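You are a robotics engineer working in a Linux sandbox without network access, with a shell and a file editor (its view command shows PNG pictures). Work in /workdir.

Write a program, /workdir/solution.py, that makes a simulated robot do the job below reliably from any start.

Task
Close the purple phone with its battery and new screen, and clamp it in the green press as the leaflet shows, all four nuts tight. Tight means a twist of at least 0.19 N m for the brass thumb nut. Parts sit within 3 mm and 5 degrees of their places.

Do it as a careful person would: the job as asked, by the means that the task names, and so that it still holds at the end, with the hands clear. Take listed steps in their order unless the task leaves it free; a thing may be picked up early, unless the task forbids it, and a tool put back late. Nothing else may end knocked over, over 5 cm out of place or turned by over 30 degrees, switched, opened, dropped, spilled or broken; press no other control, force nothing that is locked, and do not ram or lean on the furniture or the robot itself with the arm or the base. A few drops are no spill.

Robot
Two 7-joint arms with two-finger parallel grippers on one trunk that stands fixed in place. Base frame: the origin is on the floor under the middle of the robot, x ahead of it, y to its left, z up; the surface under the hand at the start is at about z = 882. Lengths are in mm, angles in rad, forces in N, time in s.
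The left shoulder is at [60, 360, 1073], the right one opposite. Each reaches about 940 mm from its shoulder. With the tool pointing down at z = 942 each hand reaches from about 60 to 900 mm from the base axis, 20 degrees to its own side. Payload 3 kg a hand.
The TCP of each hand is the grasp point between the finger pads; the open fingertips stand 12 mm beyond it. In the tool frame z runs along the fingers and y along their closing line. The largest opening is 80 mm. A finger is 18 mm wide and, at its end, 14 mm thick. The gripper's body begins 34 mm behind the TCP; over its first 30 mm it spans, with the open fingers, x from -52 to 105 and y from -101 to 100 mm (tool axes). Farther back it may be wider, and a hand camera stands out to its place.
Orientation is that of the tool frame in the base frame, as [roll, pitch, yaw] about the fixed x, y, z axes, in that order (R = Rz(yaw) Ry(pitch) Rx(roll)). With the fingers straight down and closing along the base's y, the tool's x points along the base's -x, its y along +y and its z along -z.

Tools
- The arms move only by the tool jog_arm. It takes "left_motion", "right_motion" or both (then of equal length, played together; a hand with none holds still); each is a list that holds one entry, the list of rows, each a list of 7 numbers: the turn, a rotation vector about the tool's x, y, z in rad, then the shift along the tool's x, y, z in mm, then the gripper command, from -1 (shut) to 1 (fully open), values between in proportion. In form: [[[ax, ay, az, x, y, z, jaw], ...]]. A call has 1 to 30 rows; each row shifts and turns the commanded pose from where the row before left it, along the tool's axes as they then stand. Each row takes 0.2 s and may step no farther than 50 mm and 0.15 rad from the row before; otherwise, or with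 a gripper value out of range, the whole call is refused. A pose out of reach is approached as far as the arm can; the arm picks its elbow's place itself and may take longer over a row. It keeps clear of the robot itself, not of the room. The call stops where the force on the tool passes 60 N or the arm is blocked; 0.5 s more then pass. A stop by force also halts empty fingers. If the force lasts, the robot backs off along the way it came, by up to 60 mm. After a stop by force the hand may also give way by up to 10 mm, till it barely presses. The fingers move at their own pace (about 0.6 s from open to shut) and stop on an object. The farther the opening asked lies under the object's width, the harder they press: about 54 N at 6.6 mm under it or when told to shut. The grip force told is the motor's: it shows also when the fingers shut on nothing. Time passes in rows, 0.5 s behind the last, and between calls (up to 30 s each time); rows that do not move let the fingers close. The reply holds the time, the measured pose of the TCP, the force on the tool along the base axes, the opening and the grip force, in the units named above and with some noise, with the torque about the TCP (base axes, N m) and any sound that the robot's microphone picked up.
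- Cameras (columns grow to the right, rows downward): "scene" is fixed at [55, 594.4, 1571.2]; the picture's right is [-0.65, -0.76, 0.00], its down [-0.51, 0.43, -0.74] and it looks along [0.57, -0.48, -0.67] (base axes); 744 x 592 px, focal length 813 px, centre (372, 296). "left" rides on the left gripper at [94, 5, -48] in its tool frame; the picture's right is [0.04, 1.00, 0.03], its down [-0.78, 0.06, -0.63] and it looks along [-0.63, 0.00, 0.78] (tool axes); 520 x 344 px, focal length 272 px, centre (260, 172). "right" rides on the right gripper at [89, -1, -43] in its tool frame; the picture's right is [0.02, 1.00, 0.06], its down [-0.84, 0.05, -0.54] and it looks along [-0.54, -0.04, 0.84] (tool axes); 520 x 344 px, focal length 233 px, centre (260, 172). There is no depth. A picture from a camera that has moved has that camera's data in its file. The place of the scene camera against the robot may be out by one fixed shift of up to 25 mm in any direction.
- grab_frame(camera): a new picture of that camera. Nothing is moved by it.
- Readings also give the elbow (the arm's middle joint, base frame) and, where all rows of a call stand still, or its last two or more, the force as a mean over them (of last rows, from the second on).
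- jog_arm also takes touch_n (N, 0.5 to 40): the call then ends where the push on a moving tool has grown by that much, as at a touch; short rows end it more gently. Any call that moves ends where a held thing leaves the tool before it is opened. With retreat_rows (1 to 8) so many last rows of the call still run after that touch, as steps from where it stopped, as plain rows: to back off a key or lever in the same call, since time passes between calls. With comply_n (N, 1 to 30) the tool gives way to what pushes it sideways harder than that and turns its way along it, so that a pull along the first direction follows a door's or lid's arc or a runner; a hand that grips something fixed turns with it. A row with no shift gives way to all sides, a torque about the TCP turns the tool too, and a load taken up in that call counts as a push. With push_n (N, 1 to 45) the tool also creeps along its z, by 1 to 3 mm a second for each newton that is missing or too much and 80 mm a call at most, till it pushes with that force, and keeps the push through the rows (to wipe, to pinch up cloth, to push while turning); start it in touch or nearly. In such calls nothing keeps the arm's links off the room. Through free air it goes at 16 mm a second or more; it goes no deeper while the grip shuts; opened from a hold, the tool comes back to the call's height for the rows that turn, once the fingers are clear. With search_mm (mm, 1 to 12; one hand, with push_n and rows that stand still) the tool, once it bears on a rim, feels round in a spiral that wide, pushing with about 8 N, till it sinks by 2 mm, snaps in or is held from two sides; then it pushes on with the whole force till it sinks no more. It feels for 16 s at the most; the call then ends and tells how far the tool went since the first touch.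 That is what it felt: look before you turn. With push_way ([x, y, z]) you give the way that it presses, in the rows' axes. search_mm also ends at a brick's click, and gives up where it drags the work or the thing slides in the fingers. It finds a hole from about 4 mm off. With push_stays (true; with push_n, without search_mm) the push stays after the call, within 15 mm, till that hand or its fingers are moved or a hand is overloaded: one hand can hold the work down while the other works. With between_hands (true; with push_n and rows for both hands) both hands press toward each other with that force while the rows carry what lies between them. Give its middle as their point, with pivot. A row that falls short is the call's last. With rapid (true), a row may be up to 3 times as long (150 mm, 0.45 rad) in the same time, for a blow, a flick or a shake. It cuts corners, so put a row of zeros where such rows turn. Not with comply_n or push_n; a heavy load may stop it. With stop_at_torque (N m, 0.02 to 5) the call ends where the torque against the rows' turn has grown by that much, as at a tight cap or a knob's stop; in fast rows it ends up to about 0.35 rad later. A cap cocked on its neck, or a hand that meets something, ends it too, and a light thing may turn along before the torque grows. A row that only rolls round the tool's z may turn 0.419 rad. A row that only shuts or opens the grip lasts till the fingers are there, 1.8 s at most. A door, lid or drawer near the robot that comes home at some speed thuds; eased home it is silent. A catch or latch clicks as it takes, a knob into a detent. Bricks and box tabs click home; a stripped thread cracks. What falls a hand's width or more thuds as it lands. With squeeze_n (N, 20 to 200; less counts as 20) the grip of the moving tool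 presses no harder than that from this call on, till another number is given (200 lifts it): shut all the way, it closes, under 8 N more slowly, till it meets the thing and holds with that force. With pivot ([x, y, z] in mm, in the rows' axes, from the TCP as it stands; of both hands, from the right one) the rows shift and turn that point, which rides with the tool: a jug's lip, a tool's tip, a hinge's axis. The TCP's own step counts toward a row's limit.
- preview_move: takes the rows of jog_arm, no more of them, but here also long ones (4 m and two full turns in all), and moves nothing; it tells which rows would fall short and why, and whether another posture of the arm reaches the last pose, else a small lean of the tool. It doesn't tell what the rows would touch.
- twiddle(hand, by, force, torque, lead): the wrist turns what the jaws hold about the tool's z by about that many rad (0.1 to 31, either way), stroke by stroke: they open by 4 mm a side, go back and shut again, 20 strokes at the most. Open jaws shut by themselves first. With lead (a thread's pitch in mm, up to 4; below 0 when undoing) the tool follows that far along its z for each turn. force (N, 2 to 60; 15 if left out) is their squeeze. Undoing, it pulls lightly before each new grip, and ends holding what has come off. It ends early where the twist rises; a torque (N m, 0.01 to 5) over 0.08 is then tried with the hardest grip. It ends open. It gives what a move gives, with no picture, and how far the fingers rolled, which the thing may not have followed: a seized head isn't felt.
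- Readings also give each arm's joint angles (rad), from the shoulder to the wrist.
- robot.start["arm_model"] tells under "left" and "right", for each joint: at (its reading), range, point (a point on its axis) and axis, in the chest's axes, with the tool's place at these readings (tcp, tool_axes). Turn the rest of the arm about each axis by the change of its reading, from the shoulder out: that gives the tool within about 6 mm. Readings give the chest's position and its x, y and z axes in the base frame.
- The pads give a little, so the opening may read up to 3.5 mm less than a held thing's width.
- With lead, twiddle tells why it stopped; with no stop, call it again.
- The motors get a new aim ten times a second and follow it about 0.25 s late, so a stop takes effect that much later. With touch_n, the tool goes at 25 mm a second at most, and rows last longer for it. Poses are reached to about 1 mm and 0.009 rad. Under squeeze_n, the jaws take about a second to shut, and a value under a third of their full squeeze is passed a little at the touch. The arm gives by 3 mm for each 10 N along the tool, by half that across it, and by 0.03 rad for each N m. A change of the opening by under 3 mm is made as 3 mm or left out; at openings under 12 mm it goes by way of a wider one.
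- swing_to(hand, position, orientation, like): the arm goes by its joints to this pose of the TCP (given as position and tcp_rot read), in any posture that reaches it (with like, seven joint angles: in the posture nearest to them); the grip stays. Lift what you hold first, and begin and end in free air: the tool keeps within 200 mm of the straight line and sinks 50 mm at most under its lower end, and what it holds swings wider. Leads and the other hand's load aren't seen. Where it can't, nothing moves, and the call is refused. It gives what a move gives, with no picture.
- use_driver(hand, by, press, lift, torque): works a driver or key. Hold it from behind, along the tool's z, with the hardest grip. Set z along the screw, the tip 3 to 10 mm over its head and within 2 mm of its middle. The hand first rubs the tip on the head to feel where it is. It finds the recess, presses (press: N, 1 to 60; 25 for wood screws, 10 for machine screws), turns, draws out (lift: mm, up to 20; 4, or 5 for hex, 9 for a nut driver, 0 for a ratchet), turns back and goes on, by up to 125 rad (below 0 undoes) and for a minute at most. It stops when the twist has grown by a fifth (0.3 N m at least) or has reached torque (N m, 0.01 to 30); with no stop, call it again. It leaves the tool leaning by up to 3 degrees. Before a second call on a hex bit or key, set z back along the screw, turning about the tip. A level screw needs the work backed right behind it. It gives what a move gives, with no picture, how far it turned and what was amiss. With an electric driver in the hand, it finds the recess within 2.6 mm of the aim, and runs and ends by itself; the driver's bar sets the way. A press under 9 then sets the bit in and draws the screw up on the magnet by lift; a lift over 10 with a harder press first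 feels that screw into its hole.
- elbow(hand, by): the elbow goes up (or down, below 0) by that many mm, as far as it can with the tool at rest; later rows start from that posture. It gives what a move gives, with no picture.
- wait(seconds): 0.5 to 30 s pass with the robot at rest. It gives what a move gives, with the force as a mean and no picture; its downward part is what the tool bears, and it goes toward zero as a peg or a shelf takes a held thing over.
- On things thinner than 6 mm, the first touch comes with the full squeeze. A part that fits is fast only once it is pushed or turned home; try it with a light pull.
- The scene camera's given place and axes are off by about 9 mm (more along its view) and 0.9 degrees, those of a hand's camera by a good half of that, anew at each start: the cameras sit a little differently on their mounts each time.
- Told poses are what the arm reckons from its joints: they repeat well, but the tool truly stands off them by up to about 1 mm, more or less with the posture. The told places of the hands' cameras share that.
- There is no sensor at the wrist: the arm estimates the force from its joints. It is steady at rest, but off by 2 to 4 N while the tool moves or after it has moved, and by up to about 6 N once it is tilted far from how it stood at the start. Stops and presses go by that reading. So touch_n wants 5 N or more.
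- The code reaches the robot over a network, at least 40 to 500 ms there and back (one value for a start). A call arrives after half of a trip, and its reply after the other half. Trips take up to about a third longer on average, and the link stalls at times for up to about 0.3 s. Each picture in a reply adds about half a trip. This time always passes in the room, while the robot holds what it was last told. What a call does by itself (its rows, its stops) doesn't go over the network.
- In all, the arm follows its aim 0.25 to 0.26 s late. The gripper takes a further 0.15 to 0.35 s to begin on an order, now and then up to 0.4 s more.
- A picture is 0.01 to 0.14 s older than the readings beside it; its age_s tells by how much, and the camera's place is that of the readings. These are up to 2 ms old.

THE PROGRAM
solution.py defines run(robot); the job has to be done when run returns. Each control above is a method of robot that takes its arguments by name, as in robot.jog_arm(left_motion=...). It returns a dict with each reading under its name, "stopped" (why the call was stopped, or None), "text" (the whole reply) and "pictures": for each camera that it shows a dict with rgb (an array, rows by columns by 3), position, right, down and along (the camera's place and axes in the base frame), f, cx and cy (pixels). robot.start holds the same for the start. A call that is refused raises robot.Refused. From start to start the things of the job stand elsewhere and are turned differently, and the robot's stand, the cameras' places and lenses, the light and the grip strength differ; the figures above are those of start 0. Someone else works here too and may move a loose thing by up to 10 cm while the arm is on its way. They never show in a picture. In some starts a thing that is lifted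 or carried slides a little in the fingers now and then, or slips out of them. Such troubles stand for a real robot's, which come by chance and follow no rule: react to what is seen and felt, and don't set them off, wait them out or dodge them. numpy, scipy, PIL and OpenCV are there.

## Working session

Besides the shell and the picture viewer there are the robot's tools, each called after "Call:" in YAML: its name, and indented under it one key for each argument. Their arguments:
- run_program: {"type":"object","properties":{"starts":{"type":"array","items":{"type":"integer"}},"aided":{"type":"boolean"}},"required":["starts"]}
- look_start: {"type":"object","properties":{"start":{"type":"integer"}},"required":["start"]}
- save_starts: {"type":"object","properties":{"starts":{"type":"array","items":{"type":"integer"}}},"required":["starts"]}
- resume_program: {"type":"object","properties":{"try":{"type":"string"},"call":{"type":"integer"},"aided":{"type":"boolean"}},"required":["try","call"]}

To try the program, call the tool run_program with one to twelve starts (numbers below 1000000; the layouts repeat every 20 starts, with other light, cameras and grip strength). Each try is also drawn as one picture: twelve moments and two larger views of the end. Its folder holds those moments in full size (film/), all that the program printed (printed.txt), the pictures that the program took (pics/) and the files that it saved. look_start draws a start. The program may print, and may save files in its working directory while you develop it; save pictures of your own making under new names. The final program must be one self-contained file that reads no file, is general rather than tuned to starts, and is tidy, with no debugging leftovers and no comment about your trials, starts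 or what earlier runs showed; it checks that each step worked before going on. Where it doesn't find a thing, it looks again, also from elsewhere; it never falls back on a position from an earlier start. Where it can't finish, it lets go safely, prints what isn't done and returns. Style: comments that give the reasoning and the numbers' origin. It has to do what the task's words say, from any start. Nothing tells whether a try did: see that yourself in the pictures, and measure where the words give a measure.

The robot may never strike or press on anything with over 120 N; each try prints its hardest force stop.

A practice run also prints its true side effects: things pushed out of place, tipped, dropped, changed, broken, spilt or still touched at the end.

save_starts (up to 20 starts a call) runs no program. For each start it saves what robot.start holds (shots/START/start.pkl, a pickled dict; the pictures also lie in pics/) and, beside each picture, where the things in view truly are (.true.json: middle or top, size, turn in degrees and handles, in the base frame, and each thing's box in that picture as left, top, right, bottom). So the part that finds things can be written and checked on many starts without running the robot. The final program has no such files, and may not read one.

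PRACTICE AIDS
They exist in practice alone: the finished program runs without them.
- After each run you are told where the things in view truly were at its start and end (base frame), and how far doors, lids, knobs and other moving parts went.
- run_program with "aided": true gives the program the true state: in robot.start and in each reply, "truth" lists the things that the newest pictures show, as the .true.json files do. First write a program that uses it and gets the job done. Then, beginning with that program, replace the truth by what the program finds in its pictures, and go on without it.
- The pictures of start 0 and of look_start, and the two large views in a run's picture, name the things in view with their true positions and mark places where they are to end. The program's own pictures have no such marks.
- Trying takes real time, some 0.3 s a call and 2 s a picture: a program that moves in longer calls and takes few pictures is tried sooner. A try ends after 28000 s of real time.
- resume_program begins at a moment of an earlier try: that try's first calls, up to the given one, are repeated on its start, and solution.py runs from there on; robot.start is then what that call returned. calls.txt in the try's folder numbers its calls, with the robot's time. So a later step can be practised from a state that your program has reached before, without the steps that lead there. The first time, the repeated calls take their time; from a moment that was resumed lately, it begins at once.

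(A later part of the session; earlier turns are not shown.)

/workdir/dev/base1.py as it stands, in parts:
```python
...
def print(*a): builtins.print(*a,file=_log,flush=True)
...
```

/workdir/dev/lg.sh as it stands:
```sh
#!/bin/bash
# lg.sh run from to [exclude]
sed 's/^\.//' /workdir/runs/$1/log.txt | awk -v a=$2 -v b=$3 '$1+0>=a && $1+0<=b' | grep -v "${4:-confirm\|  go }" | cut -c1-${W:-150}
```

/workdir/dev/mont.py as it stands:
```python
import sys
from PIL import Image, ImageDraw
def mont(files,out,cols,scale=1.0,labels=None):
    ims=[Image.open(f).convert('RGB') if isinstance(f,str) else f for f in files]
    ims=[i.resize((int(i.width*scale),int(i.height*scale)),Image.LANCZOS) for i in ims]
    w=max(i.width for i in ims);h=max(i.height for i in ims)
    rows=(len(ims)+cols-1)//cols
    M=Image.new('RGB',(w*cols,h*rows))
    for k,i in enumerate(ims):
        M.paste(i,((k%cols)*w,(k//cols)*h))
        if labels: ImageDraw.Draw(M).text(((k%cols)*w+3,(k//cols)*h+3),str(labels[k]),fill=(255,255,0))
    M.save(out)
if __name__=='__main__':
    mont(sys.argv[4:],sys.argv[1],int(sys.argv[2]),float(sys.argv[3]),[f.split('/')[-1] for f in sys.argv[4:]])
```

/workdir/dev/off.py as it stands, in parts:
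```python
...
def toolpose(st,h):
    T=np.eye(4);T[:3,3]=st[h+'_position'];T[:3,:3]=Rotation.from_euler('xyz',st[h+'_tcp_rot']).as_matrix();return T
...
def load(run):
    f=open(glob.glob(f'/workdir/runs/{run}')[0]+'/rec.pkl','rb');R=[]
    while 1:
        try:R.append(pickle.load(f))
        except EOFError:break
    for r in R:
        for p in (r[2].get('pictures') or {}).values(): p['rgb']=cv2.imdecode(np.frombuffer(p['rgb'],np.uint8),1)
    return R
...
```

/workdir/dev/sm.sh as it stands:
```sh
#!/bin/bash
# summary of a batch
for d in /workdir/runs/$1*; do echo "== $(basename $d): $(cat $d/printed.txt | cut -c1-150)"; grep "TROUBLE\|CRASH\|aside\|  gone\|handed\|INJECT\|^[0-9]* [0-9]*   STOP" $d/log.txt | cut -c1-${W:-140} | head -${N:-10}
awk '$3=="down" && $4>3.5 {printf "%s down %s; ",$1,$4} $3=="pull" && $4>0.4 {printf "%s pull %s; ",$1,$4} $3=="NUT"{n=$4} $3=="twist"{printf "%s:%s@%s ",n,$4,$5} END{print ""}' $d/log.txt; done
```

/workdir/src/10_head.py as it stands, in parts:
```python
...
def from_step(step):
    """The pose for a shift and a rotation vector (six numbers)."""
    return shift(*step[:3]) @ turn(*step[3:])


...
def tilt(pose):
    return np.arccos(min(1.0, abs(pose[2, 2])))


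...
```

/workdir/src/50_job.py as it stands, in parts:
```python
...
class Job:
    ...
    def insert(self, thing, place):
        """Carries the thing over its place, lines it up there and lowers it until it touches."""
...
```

```bash
cd /workdir && N=8 bash dev/sm.sh 019; cat dev/ev.py | head -20
```

```text
== 019_start120: The phone is closed and clamped, all four nuts are tight.
0:0.09@5.94 1:0.40@5.75 3:0.08@5.82 0:0.74@5.95 1:0.28@5.80 2:0.14@5.96 3:0.27@5.87 1:0.65@5.85 2:0.65@5.97 3:0.49@5.91 
== 019_start122: The phone is closed and clamped, all four nuts are tight.
3:0.16@5.96 0:0.17@6.00 1:0.52@6.00 2:0.40@6.04 3:0.42@5.97 0:0.54@6.03 1:0.39@6.03 
== 019_start126: The phone is closed and clamped, all four nuts are tight.
234 pull 1.70; 1:0.30@4.82 0:0.50@4.94 1:0.63@4.86 3:0.08@5.19 0:0.68@4.95 1:0.67@4.87 2:0.29@5.50 3:1.10@5.19 0:0.67@4.96 1:0.67@4.88 2:0.49@5.51 
== 019_start127: Not done, the phone is not clamped: the left arm did not get where it was sent (it fell short).
158 228   aside <360.1 -125.8 911.7 h-6.4 t17.2> 1.11 TRUE 633 181 889 h-78 t0
204 296   STOP stopped in row 14 (left hand): the held thing left the tool; the commanded pose is now the measured one
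204 296 TROUBLE the left arm did not get where it was sent (stopped in row 14 (left hand): the held thing left the tool; the commanded pose 
349 552   STOP stopped in row 12 (left hand): the held thing left the tool; the commanded pose is now the measured one
352 559 TROUBLE the nut is not between the fingers

== 019_start129: The phone is closed and clamped, all four nuts are tight.
154 219 TROUBLE the spacer is not where it was
183 266   aside <433.6 -102.8 908.3 h-13.7 t17.2> 0.60 TRUE 715 176 886 h-30 t0
231 336   aside <440.5 -105.0 906.6 h-13.7 t28.4> 4.04 TRUE 620 149 886 h20 t0
243 352   STOP stopped in row 2 (left hand): the held thing left the tool; the commanded pose is now the measured one
243 352 TROUBLE the left arm did not get where it was sent (stopped in row 2 (left hand): the held thing left the tool; the commanded pose i
0:0.25@5.07 1:0.12@4.95 2:0.37@5.14 3:0.44@5.00 0:0.57@5.16 1:0.42@5.02 2:0.50@5.15 
== 019_start130: The phone is closed and clamped, all four nuts are tight.
202 309   aside <400.2 -100.0 903.8 h1.3 t17.2> 0.20 TRUE 441 85 919 h14 t0
184 down 13.30; 274 pull 1.60; 302 pull 1.40; 1:0.41@5.95 0:0.50@5.95 1:0.55@5.96 2:-0.13@6.09 3:0.52@5.96 0:0.32@5.96 1:0.16@5.97 2:0.51@6.13 0:0.68@5.97 1:0.41@5.99 
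== 019_start132: The phone is closed and clamped, all four nuts are tight.
173 282 TROUBLE the fingers met something beside the spacer
275 456 TROUBLE the nut does not go in
277 463   aside <404.7 -63.3 892.7 h-10.0 t0.1> 4.62 TRUE 360 207 926 h-17 t0
260 pull 1.70; 266 down 5.05; 270 down 5.28; 274 down 5.42; 314 pull 1.80; 322 pull 1.40; 0:0.35@5.67 1:0.50@5.66 2:0.33@5.68 3:0.42@5.68 2:0.43@5.69 
== 019_start134: The phone is closed and clamped, all four nuts are tight.
78 110   STOP stopped in row 26 (right hand): the held thing left the tool; the commanded pose is now the measured one
78 110 TROUBLE the right arm did not get where it was sent (stopped in row 26 (right hand): the held thing left the tool; the commanded pose
256 376   STOP stopped in row 4 (left hand): the held thing left the tool; the commanded pose is now the measured one
256 376 TROUBLE the left arm did not get where it was sent (stopped in row 4 (left hand): the held thing left the tool; the commanded pose i
297 pull 1.70; 1:0.32@5.19 0:0.39@5.24 1:0.57@5.23 2:0.38@5.35 3:0.41@5.26 0:0.48@5.25 1:0.49@5.27 
== 019_start135: Not done, the phone is not clamped: a nut is not to be seen on its stud.
141 229   aside <378.5 -213.4 900.8 h-18.7 t19.9> 0.02 TRUE 579 -31 878 h172 t0
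151 242   STOP stopped in row 1 (right hand): the force on the tool passed its limit at 77 N (the readings are from after the stop); the com
153 249 TROUBLE the spacer is not between the fingers
198 324 TROUBLE the spacer is not where it was
452 883 TROUBLE a nut is not to be seen on its stud
457 897 TROUBLE a nut is not to be seen on its stud
462 911 TROUBLE a nut is not to be seen on its stud
467 925 TROUBLE a nut is not to be seen on its stud
0:0.61@5.25 
== 019_start137: The phone is closed and clamped, all four nuts are tight.
0:0.70@4.61 1:0.42@4.64 2:0.47@4.56 3:0.24@4.63 0:0.83@4.62 3:0.50@4.67 
"""true disturbances: slides in the hand, and things that moved away from any hand"""
from off import *
for d in sorted(glob.glob(f'/workdir/runs/{sys.argv[1]}*')):
    f=open(d+'/rec.pkl','rb');i=-1;ref={};out=[];last=None
    while 1:
        try:n,k,r=pickle.load(f)
        except EOFError:break
        i+=1
        if not r.get('truth') or 'left_position' not in r: continue
        T=[t for t in r['truth'] if 'yaw' in t]
        for h in('left','right'):
            P=toolpose(r,h)
            if r[h+'_finger_force']>8 and r[h+'_gripper_width']>5:
                c=[t for t in T if np.linalg.norm(inward(P,t['centre'])-[0,0,8])<25 and t['name'].split()[-1] in MODELS and not t['name'].endswith('press')]
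                if h in ref: c=[t for t in c if t['name']==ref[h][0]]
                if c:
                    t=min(c,key=lambda t:np.linalg.norm(inward(P,t['centre'])-[0,0,8]));v=np.r_[inward(P,t['centre']),t['tilt']-np.degrees(tilt(P))]
                    if h in ref and (np.abs(v-ref[h][1])>[1.9,1.9,1.9,3]).any() and not(t['name'].endswith('nut') and abs(np.array(k.get(h+'_motion',[[[0]*7]])[0])[:,2].sum())>.5 and abs(np.array(k[h+'_motion'][0])[:,3:5]).sum()<5): out.append(f'{i} SLIDE {t["name"].split()[-1]} {v-ref[h][1]}');ref.pop(h)
                    ref.setdefault(h,(t['name'],v))
            else: ref.pop(h,None)
```

```bash
cd /workdir && W=165 bash dev/lg.sh 019_start127 290 360 'confirm\|  go \|refit'
```

```text
290 424   short 0.11 [-0.4 -0.7 -0.1 -0.4 5.0 -3.9] [-1.9 0.8 2.0]
291 426   gripped 27.30 27.40 18.60
294 431   held 0.80 [0.0 -0.2 0.5 0.0 0.0 -0.0] 27.30 17.80 TRUE 472 133 977 h-155 t0
294 431   press False 0.85 [-0.0 -0.2 -0.0 0.0 0.0 -1.0] <396.2 99.6 884.3 h-6.7 t0.1> TRUE 396 100 884 h-7 t0
296 433   held 0.81 [0.0 -0.0 -0.0 -0.0 0.0 0.0] 27.30 18.80 TRUE 473 133 949 h-155 t0
296 433   press False 0.17 [-0.1 0.0 0.0 -0.0 -0.0 0.8] <396.1 99.6 884.3 h-6.6 t0.1> TRUE 396 100 884 h-7 t0
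296 433   off 0 [-0.1 -0.7 -0.3 2.5 -1.1 -1.8]
297 434   STOP stopped in row 5 (left hand): the force on the tool changed by as much as was asked; the commanded pose now lies on the row's line, as far along as th
297 434   down -1.43 [-0.2 0.2 1.4 0.6 -1.1 -2.8] [-1.5 0.3 2.3] 27.30
298 439   stroke 5.03 0.80 False <472.3 134.1 955.9 h139.1 t0.1> [-5.5 3.3 1.5] -3.38 27.00 TRUE 472 134 940 h-78 t0
299 440   pull 0.00 [-3.9 2.4 -3.3]
304 449   press True 0.67 [0.1 0.1 -0.0 0.0 -0.0 -0.6] <396.2 99.7 884.3 h-6.7 t0.1> TRUE 396 100 884 h-7 t0
304 449 NUT 0
306 452   nut 0.78 [-1.4 -0.8 -0.0] <328.6 149.5 941.5 h130.2 t0.1> TRUE 330 150 940 h-58 t0
309 458   stroke 4.72 1.55 False <330.3 150.0 956.9 h129.9 t0.4> [4.9 2.7 1.9] -3.32 26.70 TRUE 330 150 939 h27 t0
313 468   stroke 4.70 2.30 False <330.2 150.3 955.0 h130.1 t0.2> [4.1 3.5 0.1] -3.31 25.50 TRUE 330 150 938 h108 t0
317 478   stroke 4.72 3.05 False <329.2 145.0 954.1 h129.1 t0.6> [6.6 -14.3 0.6] -3.31 25.50 TRUE 327 148 937 h-163 t0
321 487   stroke 4.71 3.80 False <326.8 148.9 954.4 h129.7 t0.3> [-1.0 -6.3 1.2] -3.29 26.40 TRUE 327 148 936 h-64 t0
325 497   stroke 4.70 4.55 False <326.9 149.5 952.3 h130.1 t0.1> [-6.2 -6.0 2.5] -3.29 25.50 TRUE 327 149 935 h18 t0
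327 499 NUT 1
330 508   nut 0.66 [-0.9 1.0 -0.0] <459.8 49.2 941.7 h130.2 t0.1> TRUE 461 50 940 h100 t0
333 515   stroke 4.71 1.55 False <461.0 50.3 955.9 h129.9 t0.1> [0.6 2.9 2.4] -3.33 25.50 TRUE 461 50 939 h-163 t0
337 524   stroke 4.70 2.30 False <462.1 48.5 955.4 h129.8 t0.3> [4.4 -2.0 0.7] -3.33 25.50 TRUE 461 50 938 h-73 t0
341 533   stroke 4.70 3.05 False <461.4 46.6 954.4 h130.2 t0.3> [8.3 -9.1 0.5] -3.32 25.50 TRUE 460 48 937 h18 t0
345 542   stroke 4.71 3.80 False <460.9 48.7 953.4 h130.7 t0.2> [8.8 -6.3 1.8] -3.32 25.50 TRUE 461 49 936 h108 t0
349 552   STOP stopped in row 12 (left hand): the held thing left the tool; the commanded pose is now the measured one
349 552   stroke 4.72 4.49 True <460.9 44.0 955.2 h150.4 t0.7> [-0.5 -6.6 0.5] -2.96 0.30 TRUE 435 43 936 h23 t0
352 559 TROUBLE the nut is not between the fingers
357 571   swing left [-0.3 -0.7 -0.0 2.4 0.0 1.5 -0.3] [-0.0 -0.1 -0.1 -2.0 -0.0 -2.0]
357 571 END cpu 13.86
```

```bash
cd /workdir && cat > dev/calls.py <<'E'
import sys; sys.path.insert(0,'/workdir/dev')
from off import *
R=load(sys.argv[1])
for n in range(int(sys.argv[2]),min(int(sys.argv[3])+1,len(R))):
    name,k,r=R[n]
    if name=='grab_frame': continue
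    h=k.get('hand') or ('left' if 'left_motion' in k else 'right'); P=toolpose(r,h); net=np.eye(4); rows=k.get(h+'_motion',[[]])[0]
    for row in rows: net=net@from_step(np.r_[row[3:6],row[:3]])
    p=n-1
    while h+'_position' not in R[p][2]: p-=1
    Q=toolpose(R[p][2],h)
    extra=[l[:110] for l in r['text'].split('\n') if 'short' in l or 'longer' in l or 'note' in l.lower()]
    print(n,'%.1fs'%(r['time']-R[p][2]['time']),len(rows),'cmd',(Q[:3,:3]@net[:3,3]).round(1),'%.2f'%sum(x[2] for x in rows),'pos',P[:3,3].round(1),'t%.1f'%np.degrees(tilt(P)),'F',np.round(r[h+'_ft_force']).astype(int),'Tz',r[h+'_ft_torque'][2],'w',r[h+'_gripper_width'],np.round(r[h+'_joint angles'],1) if len(sys.argv)>4 else '',*extra)
E
python dev/calls.py 019_start127 306 357 j
```

```text
307 2.6s 9 cmd [ -1.   -0.9 -35.2] -0.00 pos [328.7 149.  957.6] t0.3 F [-4  2  2] Tz -0.07 w 35.7 [-0.1 -0.7  0.9  2.8  0.6  0.9  0.9]
308 1.3s 1 cmd [-0. -0. -0.] 0.00 pos [328.6 149.2 957.7] t0.3 F [-4  2  2] Tz -0.09 w 27.0 [-0.1 -0.7  0.9  2.8  0.6  0.9  0.9]
309 3.0s 12 cmd [ 0.  -0.  -0.9] 4.72 pos [330.3 150.  956.9] t0.4 F [5 3 2] Tz 0.01 w 26.7 [ 0.7 -0.5 -0.1  2.9 -0.1  0.7 -3.3]
310 2.0s 1 cmd [0. 0. 0.] -0.00 pos [330.4 150.  956.9] t0.4 F [-1  0  1] Tz -0.02 w 35.4 [ 0.7 -0.5 -0.1  2.9 -0.1  0.7 -3.3]
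311 3.2s 13 cmd [-1.1 -0.3 -0.2] -4.71 pos [328.4 149.3 955.8] t0.3 F [-2 -1  0] Tz -0.11 w 35.4 [-0.1 -0.6  0.9  2.8  0.6  0.9  0.9]
312 1.6s 1 cmd [-0. -0. -0.] 0.00 pos [328.1 149.  956. ] t0.2 F [-3 -1 -1] Tz -0.08 w 26.7 [-0.1 -0.6  0.9  2.8  0.6  0.9  0.9]
313 3.0s 12 cmd [ 0.   0.  -0.9] 4.70 pos [330.2 150.3 955. ] t0.2 F [4 4 0] Tz -0.08 w 25.5 [ 0.7 -0.5 -0.1  2.9 -0.1  0.7 -3.3]
314 1.6s 1 cmd [-0.  0. -0.] -0.00 pos [330.2 150.3 955.1] t0.2 F [-2  1  0] Tz -0.09 w 35.4 [ 0.7 -0.5 -0.1  2.9 -0.1  0.7 -3.3]
315 3.2s 13 cmd [-1.  -0.5  0.3] -4.71 pos [326.5 148.7 954.8] t0.3 F [-2  0  1] Tz -0.01 w 35.4 [-0.1 -0.6  0.8  2.8  0.6  0.9  0.9]
316 1.6s 1 cmd [ 0. -0. -0.] 0.00 pos [327.  148.  954.9] t0.3 F [ 1 -3  1] Tz -0.04 w 25.5 [-0.1 -0.6  0.8  2.8  0.6  0.9  0.9]
317 2.9s 12 cmd [-0.   0.  -0.9] 4.72 pos [329.2 145.  954.1] t0.6 F [  7 -14   1] Tz -0.04 w 25.5 [ 0.8 -0.4 -0.1  2.9 -0.1  0.7 -3.3]
318 1.6s 1 cmd [-0.  0. -0.] 0.00 pos [329.2 145.  954.1] t0.5 F [-2  0  0] Tz -0.03 w 35.4 [ 0.8 -0.4 -0.1  2.9 -0.1  0.7 -3.3]
319 3.2s 13 cmd [-0.3  2.7  0.3] -4.71 pos [326.3 151.4 954.6] t0.4 F [-1  1  2] Tz -0.12 w 35.4 [-0.1 -0.6  0.8  2.8  0.6  0.8  0.9]
320 1.4s 1 cmd [-0.  0.  0.] 0.00 pos [328.1 149.2 955.3] t0.2 F [ 5 -6  2] Tz -0.07 w 27.0 [-0.1 -0.6  0.8  2.8  0.6  0.8  0.9]
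321 3.6s 12 cmd [ 0.   0.  -0.9] 4.71 pos [326.8 148.9 954.4] t0.3 F [-1 -6  1] Tz -0.07 w 26.4 [ 0.8 -0.5 -0.1  2.9 -0.1  0.7 -3.3]
322 1.9s 1 cmd [0. 0. 0.] 0.00 pos [326.8 148.8 954.4] t0.3 F [-2  0  1] Tz -0.06 w 35.4 [ 0.8 -0.5 -0.1  2.9 -0.1  0.7 -3.3]
323 3.2s 13 cmd [ 1.1  0.4 -0.4] -4.71 pos [327.4 151.9 953. ] t0.2 F [-1  0  3] Tz -0.1 w 35.4 [-0.1 -0.6  0.8  2.8  0.6  0.8  0.9]
324 1.4s 1 cmd [-0.  0.  0.] 0.00 pos [328.3 150.1 953.2] t0.1 F [ 0 -6  4] Tz -0.01 w 26.1 [-0.1 -0.6  0.8  2.8  0.6  0.8  0.9]
325 3.0s 12 cmd [ 0.   0.  -0.9] 4.70 pos [326.9 149.5 952.3] t0.1 F [-6 -6  2] Tz 0.01 w 25.5 [ 0.8 -0.5 -0.1  2.9 -0.1  0.7 -3.3]
326 1.6s 1 cmd [-0. -0.  0.] -0.00 pos [326.9 149.5 952.3] t0.1 F [-2  0  0] Tz -0.01 w 35.4 [ 0.8 -0.5 -0.1  2.9 -0.1  0.7 -3.3]
327 1.0s 2 cmd [ 0.   0.1 35.4] -0.00 pos [327.5 152.3 987.6] t0.1 F [-2  0  1] Tz -0.02 w 35.4 [ 0.8 -0.5 -0.1  2.8 -0.1  0.8 -3.3]
328 6.5s 30 cmd [117.5 -90.1   4.3] -4.16 pos [444.5  61.1 989.5] t0.3 F [-1  1  1] Tz -0.1 w 35.4 [ 0.2 -0.1  0.4  2.4  0.   0.8  0.8]
329 1.6s 5 cmd [ 15.6 -12.1   0.5] -0.55 pos [460.   49.3 989.8] t0.4 F [-3  2  1] Tz -0.01 w 35.4 [ 0.2 -0.   0.5  2.3  0.   0.9  1.4]
331 2.4s 8 cmd [ -0.4   0.1 -32.6] 0.00 pos [460.1  49.5 957. ] t0.5 F [-2  0  1] Tz -0.04 w 35.4 [ 0.2  0.   0.5  2.3 -0.   0.8  1.4]
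332 1.3s 1 cmd [ 0. -0. -0.] 0.00 pos [460.3  49.3 956.9] t0.3 F [-2 -1  1] Tz -0.09 w 26.4 [ 0.2  0.   0.5  2.3 -0.   0.8  1.4]
333 3.5s 12 cmd [-0.   0.  -0.9] 4.71 pos [461.   50.3 955.9] t0.1 F [1 3 2] Tz 0.0 w 25.5 [ 0.1  0.   0.6  2.3 -0.   0.8 -3.3]
334 1.2s 1 cmd [-0.  0.  0.] 0.00 pos [460.1  49.2 956.2] t0.2 F [-1  0  2] Tz -0.01 w 35.4 [ 0.1  0.   0.6  2.3 -0.   0.8 -3.3]
335 3.2s 13 cmd [-0.2 -0.   0.3] -4.70 pos [459.3  48.9 956.3] t0.4 F [-2  0  0] Tz -0.04 w 35.4 [ 0.3  0.   0.4  2.3 -0.   0.8  1.4]
336 1.6s 1 cmd [ 0. -0. -0.] -0.00 pos [459.8  48.8 956.3] t0.4 F [-2  0  0] Tz -0.05 w 25.5 [ 0.3  0.   0.4  2.3 -0.   0.8  1.4]
337 2.9s 12 cmd [-0.   0.  -0.9] 4.70 pos [462.1  48.5 955.4] t0.3 F [ 4 -2  1] Tz -0.14 w 25.5 [ 0.2  0.   0.5  2.3 -0.   0.8 -3.3]
338 1.7s 1 cmd [-0.  0. -0.] 0.00 pos [462.2  48.5 955.4] t0.3 F [-3  0  1] Tz -0.15 w 35.4 [ 0.2  0.1  0.5  2.3 -0.   0.8 -3.3]
339 3.2s 13 cmd [-1.4  0.4  0.2] -4.70 pos [458.3  49.6 955.3] t0.4 F [-2  0  0] Tz -0.12 w 35.4 [ 0.3  0.   0.4  2.3 -0.   0.8  1.4]
340 1.5s 1 cmd [0. 0. 0.] 0.00 pos [459.2  48.7 955.2] t0.3 F [ 0 -2  1] Tz -0.06 w 25.5 [ 0.3  0.   0.4  2.3 -0.   0.8  1.4]
341 3.0s 12 cmd [ 0.   0.  -0.9] 4.70 pos [461.4  46.6 954.4] t0.3 F [ 8 -9  0] Tz -0.09 w 25.5 [ 0.2  0.1  0.5  2.3 -0.   0.7 -3.3]
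342 1.6s 1 cmd [ 0. -0.  0.] 0.00 pos [461.4  46.5 954.5] t0.3 F [-2  0  0] Tz -0.07 w 35.4 [ 0.2  0.1  0.5  2.3 -0.   0.7 -3.3]
343 3.2s 13 cmd [-1.   1.6  0.2] -4.71 pos [457.6  51.5 954.3] t0.3 F [-2 -1  1] Tz -0.05 w 35.4 [ 0.3  0.   0.4  2.4 -0.   0.8  1.4]
344 1.4s 1 cmd [0. 0. 0.] 0.00 pos [459.9  48.9 954.4] t0.2 F [  8 -10   0] Tz 0.02 w 25.5 [ 0.3  0.   0.4  2.3 -0.   0.8  1.4]
345 3.2s 12 cmd [ 0.   0.  -0.9] 4.71 pos [460.9  48.7 953.4] t0.2 F [ 9 -6  2] Tz 0.15 w 25.5 [ 0.2  0.   0.5  2.3 -0.   0.7 -3.3]
346 1.3s 1 cmd [ 0. -0. -0.] -0.00 pos [461.   48.7 953.4] t0.2 F [-2  1  2] Tz -0.02 w 35.4 [ 0.2  0.1  0.5  2.3 -0.   0.7 -3.3]
347 3.2s 13 cmd [-0.7  0.3  0.3] -4.72 pos [456.   51.  953.6] t0.5 F [-2  0  1] Tz 0.01 w 35.4 [ 0.3  0.   0.3  2.4 -0.   0.8  1.4]
348 1.6s 1 cmd [0. 0. 0.] -0.00 pos [459.7  48.6 953.6] t0.5 F [  8 -10   3] Tz 0.06 w 26.1 [ 0.3  0.   0.3  2.3 -0.   0.8  1.4]
349 3.9s 12 cmd [ 0.   0.  -0.9] 4.72 pos [460.9  44.  955.2] t0.7 F [ 0 -7  0] Tz 0.16 w 0.3 [ 0.2  0.1  0.4  2.3 -0.   0.7 -3. ]
350 2.5s 1 cmd [ 0. -0.  0.] 0.00 pos [460.9  43.8 955.2] t0.8 F [-2  0  1] Tz 0.05 w 35.1 [ 0.2  0.1  0.4  2.3 -0.   0.7 -3. ]
351 2.3s 9 cmd [-1.1  5.3 -2.1] -3.15 pos [451.4  59.2 953.1] t1.0 F [-25  25   9] Tz -1.01 w 33.9 [ 0.3  0.   0.4  2.4 -0.   0.8  0.1]
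352 2.2s 1 cmd [ 0. -0. -0.] 0.00 pos [459.1  52.1 953. ] t0.2 F [-1  0  0] Tz 0.08 w 0.0 [ 0.3  0.   0.4  2.4 -0.   0.8  0.2]
353 5.6s 1 cmd [ 0. -0. -0.] 0.00 pos [461.2  54.9 953.2] t0.3 F [3 7 0] Tz 0.06 w 30.9 [ 0.3  0.   0.3  2.4 -0.   0.8  0.2]
354 1.0s 2 cmd [ 0.  -0.2 35.2] 0.00 pos [456.2  53.5 979.5] t0.6 F [ -6   1 -18] Tz 0.01 w 31.2 [ 0.3 -0.   0.4  2.3  0.   0.8  0.2]
355 0.9s 2 cmd [ 0.  -0.   8.8] 0.00 pos [455.3  54.1 987.2] t0.9 F [ -8   3 -18] Tz -0.19 w 30.9 [ 0.3 -0.   0.4  2.3  0.   0.9  0.1]
356 3.0s 12 cmd [-74.  395.7 218. ] -0.51 pos [ 381.   449.8 1210.4] t0.7 F [-2  1 -1] Tz -0.03 w 35.1 [-0.1 -0.7 -0.2  2.4 -0.1  1.5 -0.2]
357 1.1s 0 cmd [0. 0. 0.] 0.00 pos [ 381.   449.7 1210.5] t0.6 F [-2  0  0] Tz -0.02 w 35.1 [-0.3 -0.7 -0.   2.4  0.   1.5 -0.3]
```

```bash
cd /workdir && ls && wc -l src/*.py && cat src/40_arm.py
```

```text
build.py
dev
pics
runs
shots
solution.py
src
start0
tmp
   85 src/10_head.py
  209 src/20_models.py
  437 src/30_vision.py
  156 src/40_arm.py
  628 src/50_job.py
 1515 total
# ------------------------------------------------------------------ moving

ROW_SHIFT, ROW_TURN, ROW_ROLL = 45.0, 0.14, 0.41  # just under what one row may do


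class Arm:
    """One arm with its hand and camera."""

    def __init__(self, robot, side):
        self.robot, self.side, self.reply = robot, side, robot.start
        self.way = 1 if side == "left" else -1  # along y, to its own side
        joints = robot.start["arm_model"][side]
        self.shoulder = shift(*np.add(robot.start["chest position"], joints["point"][0]))
        # The last joint's range, as the tool's heading less the arm's bearing.
        self.wrist_way = -np.sign(np.dot(joints["axis"][6], joints["tool_axes"][2]))
        self.twist_range = np.sort(self.wrist_way * np.array(joints["range"][6]))
        self.eye = Eye()
        self.bias = np.eye(4)  # carries this arm's told poses into the frame that both arms share
        self.opening = 80.0  # as last asked
        self.load = None  # the thing that the jaws have been shut on
        self.aim = self.pose  # rows start from the commanded pose, which is not told and so is reckoned here

    def reading(self, name):
        return np.asarray(self.reply[f"{self.side}_{name}"], float)

    @property
    def pose(self):
        rotation = Rotation.from_euler("xyz", self.reading("tcp_rot")).as_rotvec()
        return self.bias @ from_step(np.r_[self.reading("position"), rotation])

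    @property
    def width(self):
        return float(self.reading("gripper_width"))

    def bearing(self, pose):
        x, y = pose[:2, 3] - self.shoulder[:2, 3]
        return np.arctan2(y, x)

    def twist(self, pose):
        """About where the wrist stands when the tool has this pose."""
        middle = self.twist_range.mean()
        return middle + wrap(heading(pose) - self.bearing(pose) - middle)

    def wrist_room(self, pose):
        return np.ptp(self.twist_range) / 2 - abs(self.twist(pose) - self.twist_range.mean())

    def reach_room(self, pose):
        """How much farther the arm could stretch. Its links, from arm_model: 719 mm to the wrist, 88 across, 207."""
        x, y, z = inward(pose, self.shoulder[:3, 3])
        return 719 - np.hypot(np.hypot(x, y) - 88, z + 207)

    def ease(self, pose):
        """How far a place on the bench lies inside the ring that the upright hand reaches; 40 mm are plenty."""
        distance = level_distance(self.shoulder, pose)
        return min(distance - 260, 795 - distance, 40)

    def within_reach(self, pose):
        while self.reach_room(pose) < 20:
            pose = shift(*5 * unit(self.shoulder[:2, 3] - pose[:2, 3])) @ pose
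        return pose

    def look(self):
        picture = self.robot.grab_frame(camera=self.side)["pictures"][self.side]
        return Shot(picture, self.eye, self.pose, self.width, self.bias)

    def line(self, start, end, stride=ROW_SHIFT):
        """One pose for each row of a straight move. The hand turns the way that the wrist can."""
        swing = self.twist(end) + self.bearing(end) - self.twist(start) - self.bearing(start)
        lean = step_between(turn(z=swing) @ start, end)[3:]
        travel = end[:3, 3] - start[:3, 3]
        count = int(max(np.linalg.norm(travel) / stride, (abs(swing) + np.linalg.norm(lean)) / ROW_TURN)) + 1
        return [shift(*start[:3, 3] + part * travel) @ turn(z=part * swing) @ shift(*-start[:3, 3]) @ start
                @ turn(*part * lean) for part in np.arange(1, count + 1) / count]

    def order(self, control, **arguments):
        try:
            self.reply = control(**arguments)
        except self.robot.Refused as refusal:
            raise Trouble(f"a move of the {self.side} arm was refused ({refusal})") from refusal

    def play(self, path, **options):
        """Runs through the poses, a row for each. Returns why the robot stopped early, or None."""
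        for first in range(0, len(path), 30):
            poses = [self.aim] + path[first:first + 30]
            steps = [step_between(start, end) for start, end in zip(poses, poses[1:])]
            rows = [np.r_[step[3:], step[:3], self.opening / 40 - 1].tolist() for step in steps]
            self.order(self.robot.jog_arm, **{f"{self.side}_motion": [rows]}, **options)
            self.aim = poses[-1]
            if self.reply["stopped"]:
                self.aim = self.pose
                return self.reply["stopped"]
        return None

    def go(self, *waypoints, stride=ROW_SHIFT):
        """Moves through free air."""
        path = []
        for start, end in zip((self.aim,) + waypoints, waypoints):
            path += self.line(start, end, stride) + [end]  # the row at rest lets the lagging arm catch up
        travel = np.linalg.norm(path[-1][:3, 3] - self.aim[:3, 3])
        stopped = self.play(path)
        miss = step_between(self.aim, self.pose)
        note("  go", self.side, self.aim, miss[:3], miss[3:] * 1000, level=1)
        if stopped or np.linalg.norm(miss[:3]) > 8 or np.linalg.norm(miss[3:]) > 0.06:
            self.aim = self.pose
            raise Trouble(f"the {self.side} arm did not get where it was sent ({stopped or 'it fell short'})")
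        self.correct_aim(min(0.3 + travel / 200, 0.85))

    def correct_aim(self, trust):
        """The reckoning drifts with the way gone, while a free move lands only 0.3 mm off by chance."""
        self.aim = self.aim @ from_step(step_between(self.aim, self.pose) * np.repeat([trust, 0.3], 3))

    def feel(self, *waypoints, force, stride=5.0):
        """Moves slowly and stops at a touch. Returns how far short of the last waypoint the tool stands."""
        path = []
        for start, end in zip((self.aim,) + waypoints, waypoints):
            path += self.line(start, end, stride)
        if self.play(path, touch_n=force):
            # The commanded pose is left on the line, as far along as the tool got.
            way = unit(end[:3, 3] - start[:3, 3])
            self.aim = shift(*way * (way @ (self.pose[:3, 3] - end[:3, 3]))) @ end
        return unit(end[:3, 3] - start[:3, 3]) @ (end[:3, 3] - self.pose[:3, 3])

    def swing(self, pose):
        """Goes by the joints to a pose high over the bench, in the posture most like the one that it began in."""
        told = np.linalg.inv(self.bias) @ pose
        self.order(self.robot.swing_to, hand=self.side, position=told[:3, 3].tolist(),
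                   orientation=Rotation.from_matrix(told[:3, :3]).as_euler("xyz").tolist(),
                   like=list(self.robot.start[f"{self.side}_joint angles"]))
        note("  swing", self.side, self.reading("joint angles"), step_between(pose, self.pose) * [1, 1, 1, 1e3, 1e3, 1e3], level=1)
        self.aim = self.pose
        if self.reply["stopped"]:
            raise Trouble(f"the {self.side} arm did not get where it was sent ({self.reply['stopped']})")

    def set_jaws(self, opening, **options):
        self.opening = opening
        self.play([self.aim], **options)

    def roll(self, angle, sink=0.0, stride=ROW_ROLL, end=None, **options):
        """Turns about the tool's own axis, clockwise as seen from above, and sinks along it meanwhile.

        With `end`, it first steps onto the axis of that pose, at which the turn then ends.
        """
        path = [] if end is None else self.line(self.aim, end @ turn(z=-angle))
        start, count = (path or [self.aim])[-1], int(abs(angle) / stride) + 1
        path += [start @ shift(z=part * sink) @ turn(z=part * angle) for part in np.arange(1, count + 1) / count]
        stopped = self.play(path, **options)
        if abs(step_between(self.aim, self.pose)[5]) > 0.08:  # the wrist has come to its stop
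            self.aim = self.pose
        return stopped

    @property
    def wrist(self):
        """The wrist's true twist."""
        return self.wrist_way * self.reading("joint angles")[6]
```

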